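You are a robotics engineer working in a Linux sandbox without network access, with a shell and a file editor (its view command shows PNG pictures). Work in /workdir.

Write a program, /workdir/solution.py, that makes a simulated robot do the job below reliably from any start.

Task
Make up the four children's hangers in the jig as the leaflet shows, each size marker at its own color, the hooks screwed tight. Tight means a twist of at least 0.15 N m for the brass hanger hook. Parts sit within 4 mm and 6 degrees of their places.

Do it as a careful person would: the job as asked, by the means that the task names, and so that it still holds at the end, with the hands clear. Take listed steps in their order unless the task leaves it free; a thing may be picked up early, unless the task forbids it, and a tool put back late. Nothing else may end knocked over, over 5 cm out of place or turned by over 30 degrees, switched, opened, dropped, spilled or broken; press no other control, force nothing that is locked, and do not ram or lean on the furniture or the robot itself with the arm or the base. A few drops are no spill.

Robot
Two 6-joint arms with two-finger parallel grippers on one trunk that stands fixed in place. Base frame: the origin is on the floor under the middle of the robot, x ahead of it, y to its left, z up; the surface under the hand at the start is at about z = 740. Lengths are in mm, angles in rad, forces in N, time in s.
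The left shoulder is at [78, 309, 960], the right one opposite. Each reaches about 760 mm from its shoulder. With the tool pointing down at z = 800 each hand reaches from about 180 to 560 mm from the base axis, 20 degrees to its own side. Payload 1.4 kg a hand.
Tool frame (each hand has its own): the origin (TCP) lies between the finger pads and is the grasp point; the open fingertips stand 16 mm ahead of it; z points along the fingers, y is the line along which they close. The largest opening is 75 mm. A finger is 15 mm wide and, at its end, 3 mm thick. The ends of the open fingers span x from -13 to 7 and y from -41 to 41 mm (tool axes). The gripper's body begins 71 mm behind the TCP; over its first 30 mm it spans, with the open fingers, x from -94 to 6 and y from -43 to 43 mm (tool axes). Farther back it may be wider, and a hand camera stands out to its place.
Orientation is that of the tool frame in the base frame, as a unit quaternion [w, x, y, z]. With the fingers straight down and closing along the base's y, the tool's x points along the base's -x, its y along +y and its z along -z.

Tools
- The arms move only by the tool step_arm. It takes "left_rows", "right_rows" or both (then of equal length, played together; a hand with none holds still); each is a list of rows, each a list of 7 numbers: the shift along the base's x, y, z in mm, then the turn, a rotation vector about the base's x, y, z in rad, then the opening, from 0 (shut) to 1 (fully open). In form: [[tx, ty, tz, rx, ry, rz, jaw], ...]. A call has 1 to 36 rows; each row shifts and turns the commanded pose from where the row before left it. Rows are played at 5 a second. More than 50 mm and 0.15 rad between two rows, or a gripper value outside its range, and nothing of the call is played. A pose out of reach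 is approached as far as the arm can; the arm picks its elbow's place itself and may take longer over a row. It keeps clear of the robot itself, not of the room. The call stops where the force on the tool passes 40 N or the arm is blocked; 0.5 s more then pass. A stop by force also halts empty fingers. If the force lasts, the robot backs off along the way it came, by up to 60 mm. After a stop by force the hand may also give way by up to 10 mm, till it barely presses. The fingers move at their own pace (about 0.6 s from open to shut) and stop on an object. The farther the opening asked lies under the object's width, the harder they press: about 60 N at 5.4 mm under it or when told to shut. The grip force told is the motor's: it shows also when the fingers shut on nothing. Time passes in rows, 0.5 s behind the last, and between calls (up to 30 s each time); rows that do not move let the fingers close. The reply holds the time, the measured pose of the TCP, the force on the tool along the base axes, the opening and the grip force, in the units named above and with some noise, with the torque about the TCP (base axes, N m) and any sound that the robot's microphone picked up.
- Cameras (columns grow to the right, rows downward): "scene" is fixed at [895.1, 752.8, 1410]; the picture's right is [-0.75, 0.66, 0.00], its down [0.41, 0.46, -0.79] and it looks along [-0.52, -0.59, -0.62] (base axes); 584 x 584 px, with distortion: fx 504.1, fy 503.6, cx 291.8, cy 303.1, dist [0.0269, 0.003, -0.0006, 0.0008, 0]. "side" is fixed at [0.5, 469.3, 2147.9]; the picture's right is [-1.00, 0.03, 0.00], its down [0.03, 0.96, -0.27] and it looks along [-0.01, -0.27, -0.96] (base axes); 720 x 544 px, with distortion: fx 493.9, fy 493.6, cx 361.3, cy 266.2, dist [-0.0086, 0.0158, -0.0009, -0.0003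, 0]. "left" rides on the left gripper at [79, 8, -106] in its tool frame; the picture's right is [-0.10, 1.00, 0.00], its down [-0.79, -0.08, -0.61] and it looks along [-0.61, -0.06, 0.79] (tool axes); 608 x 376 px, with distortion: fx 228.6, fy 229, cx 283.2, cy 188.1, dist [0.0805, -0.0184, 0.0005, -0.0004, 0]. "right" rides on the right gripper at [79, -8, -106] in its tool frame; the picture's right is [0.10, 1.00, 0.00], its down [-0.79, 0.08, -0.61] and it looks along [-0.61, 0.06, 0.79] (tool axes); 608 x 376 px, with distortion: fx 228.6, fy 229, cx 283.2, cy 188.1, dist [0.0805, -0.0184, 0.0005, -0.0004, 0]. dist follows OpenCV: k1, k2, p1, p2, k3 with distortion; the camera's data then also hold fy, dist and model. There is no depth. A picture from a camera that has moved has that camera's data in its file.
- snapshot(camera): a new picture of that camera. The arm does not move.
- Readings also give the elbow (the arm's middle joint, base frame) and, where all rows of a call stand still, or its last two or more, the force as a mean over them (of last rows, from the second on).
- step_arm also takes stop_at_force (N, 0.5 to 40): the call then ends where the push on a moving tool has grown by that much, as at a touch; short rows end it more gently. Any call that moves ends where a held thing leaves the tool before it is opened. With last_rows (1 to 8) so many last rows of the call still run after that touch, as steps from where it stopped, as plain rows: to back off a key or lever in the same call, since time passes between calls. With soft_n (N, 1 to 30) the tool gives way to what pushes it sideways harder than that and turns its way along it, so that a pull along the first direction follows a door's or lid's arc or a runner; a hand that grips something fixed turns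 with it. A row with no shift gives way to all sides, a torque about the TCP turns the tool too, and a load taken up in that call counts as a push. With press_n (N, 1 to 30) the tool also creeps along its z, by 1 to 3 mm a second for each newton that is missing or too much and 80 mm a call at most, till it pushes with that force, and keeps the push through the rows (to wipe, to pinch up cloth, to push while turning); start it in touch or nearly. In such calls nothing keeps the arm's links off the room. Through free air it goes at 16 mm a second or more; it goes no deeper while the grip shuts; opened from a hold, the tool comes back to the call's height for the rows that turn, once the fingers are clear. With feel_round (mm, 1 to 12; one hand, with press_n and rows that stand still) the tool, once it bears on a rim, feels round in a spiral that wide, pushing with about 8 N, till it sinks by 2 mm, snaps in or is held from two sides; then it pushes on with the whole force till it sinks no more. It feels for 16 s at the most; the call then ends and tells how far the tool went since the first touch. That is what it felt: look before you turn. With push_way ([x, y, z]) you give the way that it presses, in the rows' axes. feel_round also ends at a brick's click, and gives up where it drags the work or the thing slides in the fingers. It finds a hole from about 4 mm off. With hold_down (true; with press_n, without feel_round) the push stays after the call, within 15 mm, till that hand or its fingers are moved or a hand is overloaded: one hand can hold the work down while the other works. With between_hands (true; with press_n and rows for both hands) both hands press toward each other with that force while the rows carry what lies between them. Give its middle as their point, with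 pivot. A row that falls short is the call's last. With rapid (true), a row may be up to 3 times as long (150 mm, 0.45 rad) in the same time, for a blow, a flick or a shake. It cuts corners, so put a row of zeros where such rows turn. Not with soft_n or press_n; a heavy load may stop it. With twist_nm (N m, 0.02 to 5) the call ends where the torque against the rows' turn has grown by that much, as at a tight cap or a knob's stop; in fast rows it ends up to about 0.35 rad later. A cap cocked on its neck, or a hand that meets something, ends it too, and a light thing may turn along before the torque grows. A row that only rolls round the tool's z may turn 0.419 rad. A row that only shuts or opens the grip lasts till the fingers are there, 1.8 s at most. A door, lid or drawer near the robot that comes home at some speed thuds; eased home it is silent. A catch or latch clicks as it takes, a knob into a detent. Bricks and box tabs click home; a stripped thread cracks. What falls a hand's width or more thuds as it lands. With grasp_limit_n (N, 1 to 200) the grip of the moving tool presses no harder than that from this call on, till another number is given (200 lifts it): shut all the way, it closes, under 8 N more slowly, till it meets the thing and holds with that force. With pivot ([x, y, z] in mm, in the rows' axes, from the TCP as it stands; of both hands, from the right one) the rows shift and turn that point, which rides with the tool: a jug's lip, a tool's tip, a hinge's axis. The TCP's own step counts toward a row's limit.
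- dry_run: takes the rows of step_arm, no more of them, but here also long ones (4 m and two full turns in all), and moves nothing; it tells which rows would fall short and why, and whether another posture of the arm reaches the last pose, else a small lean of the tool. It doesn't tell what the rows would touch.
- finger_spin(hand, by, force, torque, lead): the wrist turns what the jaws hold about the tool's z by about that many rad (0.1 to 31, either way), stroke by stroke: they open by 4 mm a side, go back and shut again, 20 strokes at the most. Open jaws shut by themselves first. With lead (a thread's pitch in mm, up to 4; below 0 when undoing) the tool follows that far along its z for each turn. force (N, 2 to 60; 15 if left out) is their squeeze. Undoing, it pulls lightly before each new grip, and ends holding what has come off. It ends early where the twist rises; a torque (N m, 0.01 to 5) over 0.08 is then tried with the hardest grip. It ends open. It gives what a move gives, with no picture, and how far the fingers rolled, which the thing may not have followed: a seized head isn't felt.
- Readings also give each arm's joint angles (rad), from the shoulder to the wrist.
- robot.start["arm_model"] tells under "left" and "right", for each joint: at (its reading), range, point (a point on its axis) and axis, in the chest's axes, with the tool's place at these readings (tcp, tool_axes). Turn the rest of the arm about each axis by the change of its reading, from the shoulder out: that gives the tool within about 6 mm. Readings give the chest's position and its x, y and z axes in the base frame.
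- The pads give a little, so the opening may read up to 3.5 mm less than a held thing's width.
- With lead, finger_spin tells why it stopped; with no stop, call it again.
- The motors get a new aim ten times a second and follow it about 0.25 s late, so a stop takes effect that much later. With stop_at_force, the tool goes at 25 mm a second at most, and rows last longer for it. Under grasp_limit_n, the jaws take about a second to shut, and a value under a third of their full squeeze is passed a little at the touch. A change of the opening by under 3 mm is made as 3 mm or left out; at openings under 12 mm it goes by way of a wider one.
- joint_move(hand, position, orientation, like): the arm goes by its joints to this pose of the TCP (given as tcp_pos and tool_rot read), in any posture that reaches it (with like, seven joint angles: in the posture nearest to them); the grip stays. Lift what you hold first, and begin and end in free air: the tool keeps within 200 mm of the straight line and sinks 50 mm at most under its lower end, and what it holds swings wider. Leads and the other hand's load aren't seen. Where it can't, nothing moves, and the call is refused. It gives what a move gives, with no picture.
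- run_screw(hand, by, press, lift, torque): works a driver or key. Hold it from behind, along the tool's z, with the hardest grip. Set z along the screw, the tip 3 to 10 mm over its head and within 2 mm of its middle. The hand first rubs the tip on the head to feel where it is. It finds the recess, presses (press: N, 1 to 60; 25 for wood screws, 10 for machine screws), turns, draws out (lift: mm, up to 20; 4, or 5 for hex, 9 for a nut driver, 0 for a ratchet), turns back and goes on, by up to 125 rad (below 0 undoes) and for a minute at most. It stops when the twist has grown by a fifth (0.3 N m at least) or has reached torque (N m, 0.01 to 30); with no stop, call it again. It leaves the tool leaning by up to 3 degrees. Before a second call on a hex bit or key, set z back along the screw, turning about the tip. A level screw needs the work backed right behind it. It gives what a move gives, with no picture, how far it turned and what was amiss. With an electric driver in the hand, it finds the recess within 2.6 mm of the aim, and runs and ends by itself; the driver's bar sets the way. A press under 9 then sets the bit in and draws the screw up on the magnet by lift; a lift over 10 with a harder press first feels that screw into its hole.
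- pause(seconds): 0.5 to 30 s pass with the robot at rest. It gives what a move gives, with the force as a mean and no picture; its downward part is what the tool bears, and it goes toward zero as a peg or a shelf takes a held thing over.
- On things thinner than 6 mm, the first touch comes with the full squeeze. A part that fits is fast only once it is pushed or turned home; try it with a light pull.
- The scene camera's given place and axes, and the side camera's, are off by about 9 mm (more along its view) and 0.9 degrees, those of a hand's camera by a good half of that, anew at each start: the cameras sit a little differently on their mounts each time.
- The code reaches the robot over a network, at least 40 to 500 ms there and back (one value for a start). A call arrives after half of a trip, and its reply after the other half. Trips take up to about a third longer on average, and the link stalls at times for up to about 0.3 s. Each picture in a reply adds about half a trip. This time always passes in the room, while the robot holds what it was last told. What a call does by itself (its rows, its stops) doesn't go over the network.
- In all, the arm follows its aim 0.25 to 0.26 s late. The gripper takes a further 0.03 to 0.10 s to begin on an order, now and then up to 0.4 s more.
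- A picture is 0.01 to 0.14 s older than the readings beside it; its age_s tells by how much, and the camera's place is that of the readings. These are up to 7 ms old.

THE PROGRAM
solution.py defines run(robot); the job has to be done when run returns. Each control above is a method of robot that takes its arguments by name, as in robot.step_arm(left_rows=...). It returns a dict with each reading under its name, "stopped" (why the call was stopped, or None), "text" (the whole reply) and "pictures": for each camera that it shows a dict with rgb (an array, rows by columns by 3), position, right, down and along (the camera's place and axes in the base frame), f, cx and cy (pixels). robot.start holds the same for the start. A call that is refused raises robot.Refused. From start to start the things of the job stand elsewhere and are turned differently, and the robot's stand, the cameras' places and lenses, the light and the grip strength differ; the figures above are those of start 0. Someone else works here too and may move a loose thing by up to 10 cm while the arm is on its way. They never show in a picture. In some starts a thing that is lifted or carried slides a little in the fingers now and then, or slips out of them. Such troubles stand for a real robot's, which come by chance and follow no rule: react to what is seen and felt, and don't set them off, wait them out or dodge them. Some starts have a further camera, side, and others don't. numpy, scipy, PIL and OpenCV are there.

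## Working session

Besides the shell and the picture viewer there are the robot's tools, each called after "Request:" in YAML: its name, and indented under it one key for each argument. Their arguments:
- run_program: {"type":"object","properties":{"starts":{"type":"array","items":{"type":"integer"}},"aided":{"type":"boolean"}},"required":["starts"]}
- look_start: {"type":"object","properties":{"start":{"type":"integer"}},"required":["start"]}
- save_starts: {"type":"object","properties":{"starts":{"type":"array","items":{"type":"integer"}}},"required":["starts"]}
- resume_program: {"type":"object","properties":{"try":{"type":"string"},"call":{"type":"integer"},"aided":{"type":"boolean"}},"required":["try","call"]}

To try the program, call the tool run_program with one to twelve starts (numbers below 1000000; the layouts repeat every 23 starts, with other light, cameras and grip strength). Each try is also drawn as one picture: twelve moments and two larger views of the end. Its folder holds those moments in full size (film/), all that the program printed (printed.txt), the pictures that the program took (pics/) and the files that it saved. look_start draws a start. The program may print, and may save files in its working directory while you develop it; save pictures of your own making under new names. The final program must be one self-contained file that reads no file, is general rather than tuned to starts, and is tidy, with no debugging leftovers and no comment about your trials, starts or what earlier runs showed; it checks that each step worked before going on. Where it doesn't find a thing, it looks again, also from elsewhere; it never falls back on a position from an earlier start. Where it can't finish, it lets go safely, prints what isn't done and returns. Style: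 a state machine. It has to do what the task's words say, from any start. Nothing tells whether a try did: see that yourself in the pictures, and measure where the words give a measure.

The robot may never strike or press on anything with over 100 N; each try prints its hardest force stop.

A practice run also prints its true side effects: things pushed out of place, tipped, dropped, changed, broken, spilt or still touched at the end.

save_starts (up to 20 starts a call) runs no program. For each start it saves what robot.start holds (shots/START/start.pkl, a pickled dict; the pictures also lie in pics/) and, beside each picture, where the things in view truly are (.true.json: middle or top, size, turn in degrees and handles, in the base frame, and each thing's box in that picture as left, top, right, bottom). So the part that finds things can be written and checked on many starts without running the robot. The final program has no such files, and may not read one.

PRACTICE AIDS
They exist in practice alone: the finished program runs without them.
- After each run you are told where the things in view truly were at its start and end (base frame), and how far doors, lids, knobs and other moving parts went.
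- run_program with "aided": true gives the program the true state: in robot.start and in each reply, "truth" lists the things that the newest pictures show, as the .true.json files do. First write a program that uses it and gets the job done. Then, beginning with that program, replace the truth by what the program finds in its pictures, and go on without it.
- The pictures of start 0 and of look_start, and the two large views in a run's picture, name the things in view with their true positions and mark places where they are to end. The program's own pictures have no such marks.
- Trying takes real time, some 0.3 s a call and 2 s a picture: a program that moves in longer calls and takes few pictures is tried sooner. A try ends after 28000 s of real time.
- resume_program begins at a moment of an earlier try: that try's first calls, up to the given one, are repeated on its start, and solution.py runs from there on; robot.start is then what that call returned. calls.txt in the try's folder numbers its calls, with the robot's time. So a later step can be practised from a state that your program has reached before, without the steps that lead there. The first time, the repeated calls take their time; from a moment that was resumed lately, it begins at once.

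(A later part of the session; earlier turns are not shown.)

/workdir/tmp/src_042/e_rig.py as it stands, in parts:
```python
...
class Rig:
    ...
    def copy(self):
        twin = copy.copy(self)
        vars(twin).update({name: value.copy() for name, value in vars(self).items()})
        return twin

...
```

View /workdir/tmp/v3.png

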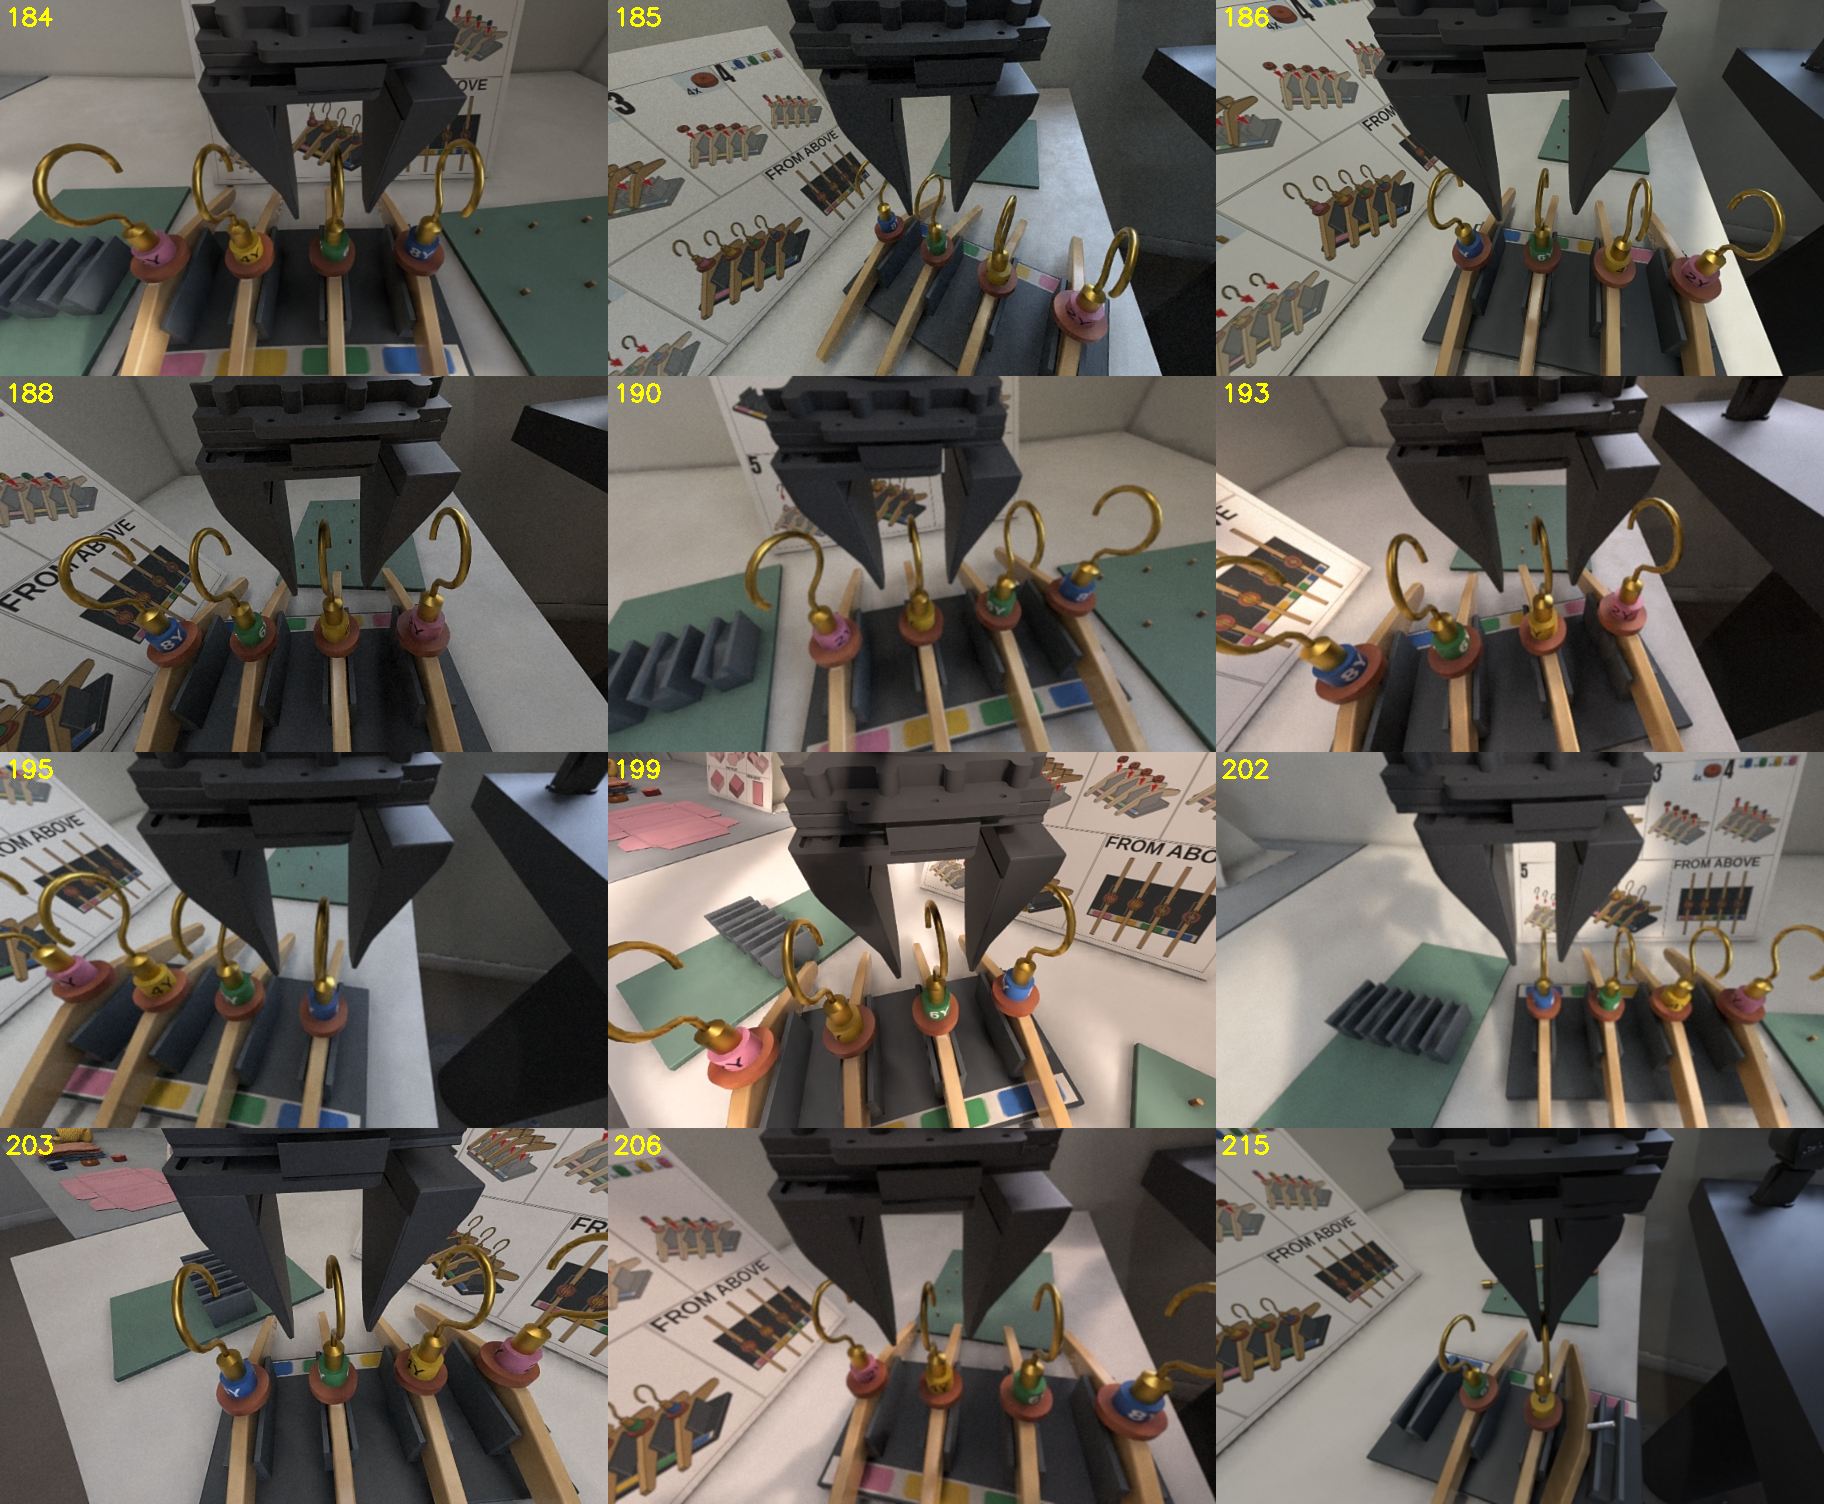

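View /workdir/runs/042_start215/film.png

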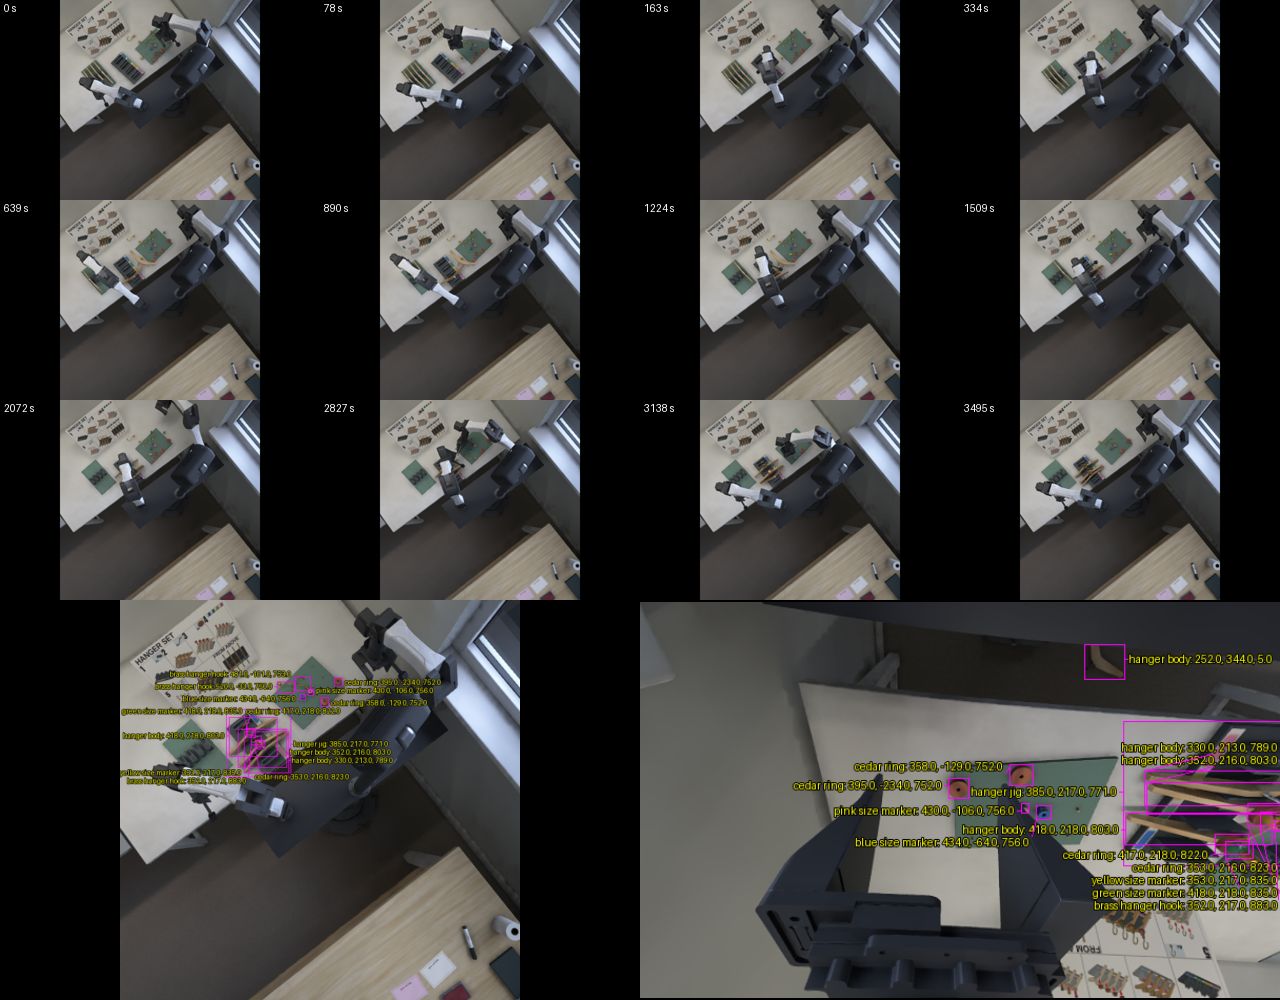

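```bash
cd /workdir && sed -n 1,400p runs/042_start215/calls.txt | cut -c1-170 | grep -v snapshot | head -150
```

```text
2 3.2 s step_arm
4 9.2 s step_arm
7 12.3 s step_arm
10 15.6 s step_arm
13 21.2 s step_arm
16 25.1 s step_arm
19 30.6 s step_arm
22 34.0 s step_arm
25 38.3 s step_arm
28 42.7 s step_arm
31 47.8 s step_arm
34 53.8 s step_arm
36 58.0 s step_arm
38 60.3 s step_arm
40 66.1 s step_arm
43 69.3 s step_arm
46 72.1 s step_arm
49 78.0 s step_arm
52 82.6 s step_arm
55 86.7 s step_arm
58 92.1 s step_arm
61 98.4 s step_arm
64 102.6 s step_arm
67 108.5 s step_arm
70 112.0 s step_arm
72 118.1 s step_arm
73 146.3 s step_arm
74 150.8 s step_arm
76 152.4 s step_arm
77 153.6 s step_arm
78 154.9 s step_arm
79 156.1 s step_arm
80 157.3 s step_arm
81 160.2 s step_arm
82 161.4 s step_arm
83 163.5 s step_arm
84 164.9 s step_arm
85 166.6 s step_arm
86 168.2 s step_arm
87 169.8 s step_arm
88 171.1 s step_arm
89 172.7 s step_arm
90 174.4 s step_arm
91 176.4 s step_arm
92 178.2 s step_arm
94 183.3 s step_arm
96 188.2 s step_arm
98 196.7 s step_arm
100 198.6 s step_arm
101 201.4 s step_arm
102 203.0 s step_arm
103 205.7 s step_arm
104 207.5 s step_arm
106 212.4 s step_arm
108 217.1 s step_arm
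110 225.5 s step_arm
112 227.4 s step_arm
113 230.3 s step_arm
114 232.9 s step_arm
115 234.8 s step_arm
117 239.7 s step_arm
119 244.4 s step_arm
121 252.9 s step_arm
123 255.8 s step_arm
124 257.7 s step_arm
126 262.6 s step_arm
128 267.3 s step_arm
130 275.8 s step_arm
132 278.6 s step_arm
133 280.4 s step_arm
135 285.3 s step_arm
137 290.0 s step_arm
139 294.6 s step_arm
141 300.2 s step_arm
143 302.9 s step_arm
144 306.2 s step_arm
146 308.2 s step_arm
147 309.5 s step_arm
148 310.7 s step_arm
149 311.9 s step_arm
150 313.2 s step_arm
151 315.3 s step_arm
152 316.5 s step_arm
153 317.8 s step_arm
154 319.8 s step_arm
155 321.7 s step_arm
157 328.1 s step_arm
159 330.1 s step_arm
160 331.4 s step_arm
161 332.6 s step_arm
162 333.9 s step_arm
163 335.1 s step_arm
164 337.1 s step_arm
165 338.6 s step_arm
166 339.8 s step_arm
167 341.1 s step_arm
168 342.7 s step_arm
169 344.4 s step_arm
170 346.4 s step_arm
171 348.1 s step_arm
173 352.6 s step_arm
175 356.8 s step_arm
177 359.7 s step_arm
179 365.4 s step_arm
181 371.1 s step_arm
183 377.1 s step_arm
185 379.2 s step_arm
186 383.5 s step_arm
188 385.5 s step_arm
189 386.7 s step_arm
190 388.0 s step_arm
191 389.2 s step_arm
192 391.3 s step_arm
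193 392.6 s step_arm
194 393.9 s step_arm
195 395.9 s step_arm
196 397.7 s step_arm
198 403.2 s step_arm
200 405.4 s step_arm
201 406.6 s step_arm
202 408.6 s step_arm
203 410.1 s step_arm
204 411.3 s step_arm
205 412.6 s step_arm
206 413.8 s step_arm
207 415.5 s step_arm
208 421.0 s step_arm
209 422.2 s step_arm
211 424.4 s step_arm
212 425.8 s step_arm
213 427.0 s step_arm
214 428.4 s step_arm
215 429.7 s step_arm
216 430.9 s step_arm
217 432.6 s step_arm
218 434.4 s step_arm
219 436.2 s step_arm
220 440.3 s step_arm
222 445.0 s step_arm
224 452.6 s step_arm
226 456.6 s step_arm
228 462.6 s step_arm
230 464.7 s step_arm
231 468.8 s step_arm
233 471.0 s step_arm
234 472.2 s step_arm
235 473.4 s step_arm
236 474.7 s step_arm
237 475.9 s step_arm
238 478.0 s step_arm
```

```bash
cd /workdir && cat src/k_jig.py && cat dev.py && cat build.sh && cat exp/rec.py
```

```text
# ======================================================================================
# Sliding the jig to where the left hand can turn a hook over each slot, and back again
# ======================================================================================

def distance_to_boxes(points, places, half):
    """For each place (x, y, yaw) of a rectangle, how near the nearest of the points is."""
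    dx, dy = points[:, 0] - places[:, :1], points[:, 1] - places[:, 1:2]
    cos, sin = np.cos(places[:, 2:]), np.sin(places[:, 2:])
    return np.hypot(np.maximum(np.abs(dx * cos + dy * sin) - half[0], 0), np.maximum(np.abs(dy * cos - dx * sin) - half[1], 0)).min(1)


def better_jig_place(world):
    """A pose worth drawing the jig to; None if it stands well enough."""
    frame = world.fixture("jig")
    now = np.array([frame[0, 3], frame[1, 3], heading(frame[:3, 0])])
    things = np.vstack([apply(part.pose, part.shape.points[::len(part.shape.points) // 25 + 1]) for part in world.loose()])
    rims = np.vstack([world.footprint("rack"), world.footprint("mat"), things])

    def plate_room(places):
        return distance_to_boxes(rims, places, SHAPES["jig"].high)

    def drawback(places):
        studs = places[:, None, :2] + np.array(SLOTS)[:, None] * np.c_[np.cos(places[:, 2]), np.sin(places[:, 2])][:, None]
        reach = np.linalg.norm(studs - arm_base("left")[:2], axis=2)
        margin = places[:, 0] - world.edge
        overhang = np.abs(np.c_[np.cos(places[:, 2]), np.sin(places[:, 2])]) @ SHAPES["jig"].high[:2] - margin
        faults = [(reach.max(1) - 412) / 7, (230 - reach.min(1)) / 10, (70 - margin) / 5, (overhang + 5) / 15,
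                  (12 - plate_room(places)) / 5, (45 - distance_to_boxes(things, places, (105, 130))) / 16]
        return (np.maximum(faults, 0) ** 2).sum(0)

    def hindrance(place):
        """The way there has to be free, and a hand should be able to start the jig on its way back."""
        way = np.linspace(place, now, 16)
        if plate_room(way).min() < min(5.0, plate_room(now[None])[0] - 1):
            return np.inf
        frames = [flat_pose(x - 10, y, TABLE, yaw) for x, y, yaw in way[[0, 6]]]
        grips = itertools.product(world.arms.values(), wall_grips(True))
        return 0.0 if any(all(strain(arm, at @ local) < np.inf for at in frames) for arm, (_, local) in grips) else 15.0

    options, bearable = [], drawback(now[None])[0] - 5
    for swing in np.arange(-75, 76, 7.5) * DEG:
        places = np.array([(x, y, now[2] + swing) for x in np.arange(280, 500, 8) for y in np.arange(80, 340, 8)])
        costs = drawback(places) + np.linalg.norm(places[:, :2] - now[:2], axis=1) / 100 + abs(swing) / (30 * DEG)
        options += [pair for pair in zip(costs, places) if pair[0] < bearable]
    best = cheapest(options, hindrance)
    trace("jig at", now / (1, 1, DEG), drawback(now[None]), "to", None if best is None else (best / (1, 1, DEG), drawback(best[None])), "edge", world.edge)
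    return None if best is None else flat_pose(best[0], best[1], TABLE, best[2])


def ways_back(world):
    """Poses at or toward the jig's old place to which it can be slid with the hangers in it, the best first."""
    start, home = world.fixture("jig"), world.jig_home
    load = [(SHAPES["jig"], np.eye(4))] + [(part.shape, inverse(start) @ part.pose) for part in world.mounted()]
    others = [(SHAPES[name], world.fixture(name)) for name in ("rack", "mat")] + [part.solid for part in world.loose()]

    def room(place):
        return gap([(shape, place @ local) for shape, local in load], others, 8.0)

    shifts = [np.zeros(3)] + [level(angle * DEG) * length for length in (14, 28) for angle in range(0, 360, 45)]
    goals = [shifted(blend(start, home, share), shift) for share in (1, 0.8, 0.6, 0.4) for shift in shifts]
    for goal in sorted(goals, key=lambda goal: displacement(goal, home)):
        if displacement(goal, home) < displacement(start, home) - 0.3:
            if all(room(blend(start, goal, share)) > room(start) - 2 for share in np.linspace(1, 0, 12)):
                yield goal


def displacement(frame, home):
    """How far a fixture is from its place; up to 1 is near enough."""
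    length, angle = apart(frame, home)
    return max(length / 34, angle / (22 * DEG))


def wall_grips(loaded):
    """Costs and poses of the tool in the jig's frame, across a pair of walls: from their end if hangers are in it."""
    from_above, from_the_end = itertools.product((0, -20, 20), (0, 10, 20, 30)), ((-29, 60), (-35, 55), (-35, 60), (-41, 55), (-41, 60))
    for (y, pitch), x, side in itertools.product(from_the_end if loaded else from_above, SLOTS, (1, -1)):
        local = pad_at(np.array([x, side * y, JIG_TOP - (3 if loaded else 12)]), tool_axes(side * math.pi / 2, pitch * DEG), FINGERTIP)
        yield abs(x) / 40 + abs(y) / (5 if loaded else 40) + pitch / 10, local


def jig_grip(arm, goal):
    """The best grip with which the arm can slide the jig to this pose, or None."""
    world = arm.world
    start, hangers, others = world.fixture("jig"), [part.solid for part in world.mounted()], world.solids(["jig"] + world.mounted())
    places = [blend(start, goal, share) for share in np.linspace(0, 1, 5)]

    def extra(local):
        leaning = [hand_solids(arm.hand, start @ local @ pose(rotation=turn(EY * lean * DEG)), WALLS) for lean in (-5, 5)]
        if any(gap(hand, hangers, 3.0) < 3 for hand in leaning):
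            return np.inf
        return max(crowding(arm, start @ local, 42.0, hangers), *(crowding(arm, place @ local, 42.0, others) for place in places))

    grips = wall_grips(bool(hangers))
    return cheapest([(cost + max(strain(arm, place @ local) for place in places), local) for cost, local in grips], extra)


def drag_jig(arm, local, start, goal):
    """The arm is soft, so its aim has to lead; where the hand jams the jig onto the table, the aim is raised first."""
    length, angle = apart(start, goal)
    count = math.ceil(max(length / 14, angle / (4 * DEG)) * (4 if arm.world.mounted() else 1))
    step, bumps, lead = 1, 0, np.r_[0, 0, 2.0, 0, 0, 0]
    for _ in range(2 * count + 20):
        wanted = arm.as_read(blend(start, goal, min(1.0, step / count)) @ local)
        try:
            if arm.follow([pose(wanted[:3, 3] + lead[:3], turn(lead[3:]) @ wanted[:3, :3])], 6.0, rest=1):
                return
            pressure = arm.force[2]
        except Bump:
            pressure, bumps = 25.0, bumps + 1
        behind = np.r_[wanted[:3, 3] - arm.read[:3, 3], turn_vector(wanted[:3, :3] @ arm.read[:3, :3].T)]
        trace("  drag", step, behind / [1, 1, 1, DEG, DEG, DEG], lead / [1, 1, 1, DEG, DEG, DEG], arm.force, arm.moment, arm.opening)
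        if bumps > 2 or step > count + 8 or step >= count and norm(behind[:2]) < 6 and abs(behind[5]) < 3 * DEG:
            return
        presses = pressure > 1 and behind[2] > -8
        lead[2] += max(0.25 * (pressure - 1), 0.45 * behind[2]) if presses else 0.45 * behind[2]
        if pressure < 8 or not presses:
            step, lead = step + 1, lead + 0.45 * behind * (1, 1, 0, 1, 1, 1)
        lead *= np.repeat([90 / max(90, norm(lead[:3])), 0.7 / max(0.7, norm(lead[3:]))], 3)


def slide_jig(arm, local, goal):
    """Take the jig with this grip and slide it over the table."""
    world, start = arm.world, arm.world.fixture("jig")
    arm.make_way(start[:3, 3])
    arm.jaws(42.0)
    arm.travel(shifted(start @ local, EZ * 45))
    view = arm.observe()
    trace("slide", arm.hand, local[:3, 3], view.seen, show(start, world.fixture("jig")), show(start, goal))
    if view.seen.get("jig", 0) < 0.3:
        raise Setback("the jig is not where it was")
    descend(arm, world.fixture("jig") @ local, 34.0)
    arm.shut(70)
    if abs(arm.opening - WALLS) > 4:
        raise Setback("the fingers missed the jig")
    world.jig_home = start if world.jig_home is None else world.jig_home
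    drag_jig(arm, local, start, goal)
    arm.follow([arm.read], 15.0, rest=2)
    frame = arm.tool @ inverse(local)
    world.rig.place("jig", SHAPES["jig"], (frame[0, 3], frame[1, 3], heading(frame[:3, 0])), Rig.PLACE / 2)
    arm.jaws(42.0)
    back_off(arm, 45.0)
import sys,os,time,types; sys.path[:0]=['/workdir']
from lib0 import *
_src=''.join(open(f).read() for f in sorted(glob.glob(os.environ.get('SRC','/workdir/src')+'/*.py'))+['/workdir/exp/rec.py'])
open('/workdir/tmp/all.py','w').write(_src)
exec(compile(_src,'/workdir/tmp/all.py','exec'))
def trace(*a): print(' '.join(map(fmt,a))[:260])
def draw(p,px,fx=2,g=.8,col=(0,0,255)):
    im=cv2.resize((255*(p.rgb[:,:,::-1]/255.)**g).astype(np.uint8),None,fx=fx,fy=fx,interpolation=cv2.INTER_CUBIC)
    for u in px: cv2.circle(im,tuple(np.round(((u+.5)*fx-.5)*16).astype(int)),12,col,-1,shift=4)
    return im
def rundir(run): return sorted(glob.glob(f'/workdir/runs/{run}*'),key=len)[0]
_logs={}
def log(run):
    if run not in _logs: _logs[run]={e['n'] if e['call']!='start' else 0:e for e in pickle.load(open(rundir(run)+'/log.pkl','rb'))}
    return _logs[run]
def reading(run,n):
    L=log(run)
    while n not in L or 'left_opening' not in L[n]: n-=1
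    return L[n]
def view(run,n,load=None):
    e=log(run)[n]; h=e['kw']['camera']; d=dict(e['pictures'][h])
    f=files(run)[n]
    d['rgb']=cv2.imread(f)[:,:,::-1].copy(); v=View(d,h,reading(run,n)[h+'_opening'],load); v.n=n; return v
def snaps(run,a=0,b=1e9): return [n for n,e in log(run).items() if e['call']=='snapshot' and a<=n<=b]
class Dummy:
    class Refused(Exception): pass
def job_at(run,n,name='*'):
    f=max((f for f in glob.glob(rundir(run)+f'/st/*_{name}.pkl') if int(os.path.basename(f)[:4])<=n),key=lambda f:(os.path.basename(f)[:4],os.path.getmtime(f)))
    r=Dummy(); r.start=reading(run,int(os.path.basename(f)[:4])); j=Job(r); restore(j,f); return j
def overlay(v,solids,screens=(),fx=2): return draw(v,np.vstack([np.zeros((0,2))]+[v.project(v.visible(*s,screens).at) for s in solids]),fx)
def crop(im,v,p,r=70,fx=2):
    u=((v.project(np.array(p))+.5)*fx).astype(int); im=cv2.copyMakeBorder(im,*[r*fx]*4,0); return im[u[1]:u[1]+2*r*fx,u[0]:u[0]+2*r*fx]
def moves(run,name='',a=0,b=1e9,thr=10):
    "print places at which a thing is newly seen"
    known=[]
    for n in snaps(run):
        for t in log(run)[n].get('truth') or []:
            c=np.array(t['centre']); k=t['name']
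            if name in k and not any(k==q and norm(c-p)<thr for q,p in known):
                known.append((k,c))
                if a<=n<=b: print(n,k[:22],c.round(),t.get('yaw'),t.get('tilt'))

_files={}
def files(run):
    "the saved picture of each snapshot that has one"
    if run not in _files:
        F=sorted(glob.glob(rundir(run)+'/pics/*t.png'),key=lambda f:int(os.path.basename(f).split('_')[0])); key={}
        for f in F:
            c=json.load(open(f[:-3]+'json')); key[tuple(np.round(c['position'],1))+tuple(np.round(c['along'],3))]=f
        R={}
        for n in snaps(run):
            e=log(run)[n]; c=e['pictures'][e['kw']['camera']]; k=tuple(np.round(c['position'],1))+tuple(np.round(c['along'],3))
            if k in key: R[n]=key[k]
        _files[run]=R
    return _files[run]
#!/bin/bash
# build.sh final          -> solution.py without any debugging
# build.sh ['python line'] -> development build, with the line appended
cd /workdir
if [ "$1" = final ]; then cat src/*.py | grep -v '^ *trace(' > solution.py; else (cat src/*.py exp/rec.py; echo "$1") > solution.py; fi
python3 -m py_compile solution.py


import glob, os, pickle, time, traceback
np.set_printoptions(suppress=True,precision=1,linewidth=400)
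def show(a,b): return difference(a,b)/[1,1,1,DEG,DEG,DEG]
def show_in(tool,a,b): return np.r_[tool[:3,:3].T@(b[:3,3]-a[:3,3]),tool[:3,:3].T@turn_vector(b[:3,:3]@a[:3,:3].T)/DEG]
TRACE=[]
def fmt(x):
    if isinstance(x,(float,np.floating)): return '%.2f'%x
    if isinstance(x,dict): return '{'+' '.join(f'{k}:{fmt(v)}' for k,v in x.items())+'}'
    if isinstance(x,(list,tuple)): return '('+' '.join(map(fmt,x))+')'
    return ' '.join(str(x).split()) if isinstance(x,np.ndarray) else str(x)
def trace(*a):
    r=Rec.one
    with open('trace.txt','a') as f: f.write(f'{r.n:4d} '+' '.join(map(fmt,a))+'\n')
class Rec:
    one=None
    def __init__(s,robot):
        Rec.one=s; s.r=robot; s.start=robot.start; s.Refused=robot.Refused; s.n=0; s.t=robot.start.get('t',0); s.log=[]; s.keep(robot.start,'start',{})
    def keep(s,o,name,kw):
        s.log.append(dict(o,call=name,kw=kw,n=s.n,pictures={c:{k:v for k,v in p.items() if k!='rgb'} for c,p in (o.get('pictures') or {}).items()}))
    def __getattr__(s,name):
        def f(**kw):
            s.n+=1; o=getattr(s.r,name)(**kw); s.keep(o,name,kw); s.last=o; s.t=o.get('t',s.t)
            for line in o.get('text','').split('\n'):
                if any(w in line.lower() for w in ('sound','heard','thud','click','crack')): trace('SOUND',line[:200])
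            return o
        return f
    def save(s): pickle.dump(s.log,open('log.pkl','wb'))
def dump(job,name):
    w=job.world; r=job.robot; ix=lambda p: w.parts.index(p) if p in w.parts else None
    os.makedirs('st',exist_ok=True)
    pickle.dump(dict(rig={k:q for k,q in vars(w.rig).items() if k!='shapes'},world={k:q for k,q in vars(w).items() if k not in('rig','arms','parts','keep_out')},
      keep_out=[(s.low,s.high,p) for s,p in w.keep_out],state=name,resume=job.resume.__name__,part=ix(job.part),
      job={k:q for k,q in vars(job).items() if k not in('robot','world','left','right','resume','part')},
      parts=[{k:q for k,q in vars(p).items() if k not in('shape','rig')} for p in w.parts],n=r.n,number=next(View.numbers),
      arms={h:dict({k:q for k,q in vars(a).items() if k not in('robot','world','rig','held')},held=ix(a.held)) for h,a in w.arms.items()}),open(f'st/{r.n:04d}_{name}.pkl','wb'))
def restore(job,f):
    w=job.world; s=pickle.load(open(f,'rb')); vars(w.rig).update(s['rig']); w.rig.shapes={n:SHAPES[n] for n in w.rig.fixtures}; vars(w).update(s['world'])
    w.keep_out=[(Shape([box(*np.c_[a,b].ravel(),None,200)]),p) for a,b,p in s['keep_out']]
    for d in s['parts']:
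        p=Part('ring',w.rig,'mat',np.eye(4),0); vars(p).update(d,shape=SHAPES[d['kind']]); w.parts.append(p)
    for h,d in s['arms'].items(): vars(w.arms[h]).update(d); w.arms[h].held=None if d['held'] is None else w.parts[d['held']]
    vars(job).update(s['job']); job.resume=getattr(job,s['resume']); job.part=None if s['part'] is None else w.parts[s['part']]
    View.numbers=itertools.count(s['number']+1); job.robot.n=s['n']
    return getattr(job,s['state'])
def wrap_states(job,until):
    def wrapped(name,f):
        def g(self):
            if name not in('survey','choose'): dump(self,name)
            trace('STATE',name,round(self.robot.t),'cpu',round(time.process_time()))
            if until(self,name): return None
            try: return f(self)
            except (Setback,self.robot.Refused) as e: trace('SETBACK',e,[fr.name for fr in traceback.extract_tb(e.__traceback__)][2:]); raise
            except Exception: trace('CRASH',traceback.format_exc()); print('CRASH'); raise
        g.__name__=name; return g
    for name in ('survey','place_jig','choose','seek','examine','fetch','make_room','align','pass_on','mount','screw','check','inspect','put_jig_back','recover','finish'):
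        setattr(Job,name,wrapped(name,getattr(Job,name)))
def run(robot):
    robot=Rec(robot); wrap_states(None,UNTIL); job=Job(robot); state=job.survey
    try:
        if robot.t>0: state=restore(job,RESUME)
        state=BEFORE(job) or state; job.run(state); job.report()
    except Exception: trace(traceback.format_exc()); traceback.print_exc(limit=-2)
    finally: robot.save(); trace('END',round(robot.t),'cpu',round(time.process_time()))
UNTIL=lambda job,name: job.attempts['setbacks']>12
BEFORE=lambda job: None
RESUME=None

def set_home(job,run):
    import re
    l=[l for l in open(f'/workdir/runs/{run}/trace.txt') if 'jig at' in l][0]
    x,y,a=map(float,re.search(r'\[(.*?)\]',l).group(1).split()); job.world.jig_home=flat_pose(x,y,TABLE,a*DEG)
```

```bash
cd /workdir && ls runs/042_start215/pics | grep png | sort -n | sed -n 40,100p | tr '\n' ' '; cat > tmp/m215.py <<'E'
import glob,os,cv2,numpy as np,sys
d='runs/042_start215/pics/'
fs=sorted(glob.glob(d+'*.png'),key=lambda f:int(os.path.basename(f).split('_')[0]))
a,b=int(sys.argv[1]),int(sys.argv[2]); out=[]
for f in fs[a:b]:
    im=cv2.imread(f)[::-1,::-1].copy(); im=cv2.resize((255*(im/255.)**.75).astype(np.uint8),(456,282)); cv2.putText(im,os.path.basename(f),(5,20),0,.6,(0,255,255),2); out.append(im)
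cv2.imwrite('tmp/m.png',np.vstack([np.hstack(out[i:i+4]) for i in range(0,len(out),4)]))
E
python3 tmp/m215.py 49 69
```

```text
069_right.png 070_right.png 073_right.png 074_right.png 077_right.png 078_right.png 080_right.png 081_right.png 084_right.png 085_right.png 087_right.png 093_left.png 114_left.png 117_left.png 119_left.png 122_left.png 129_left.png 131_left.png 133_left.png 136_left.png 141_left.png 144_left.png 146_left.png 149_left.png 152_left.png 154_left.png 157_left.png 159_left.png 162_left.png 165_left.png 167_left.png 169_left.png 171_left.png 175_left.png 187_left.png 189_left.png 204_left.png 207_left.png 209_left.png 211_left.png 213_left.png 215_left.png 218_left.png 221_left.png 232_left.png 234_left.png 246_left.png 258_left.png 260_left.png 262_left.png 264_left.png 267_left.png 270_left.png 281_left.png 284_left.png 297_left.png 308_left.png 310_left.png 312_left.png 315_left.png 317_left.png 
```

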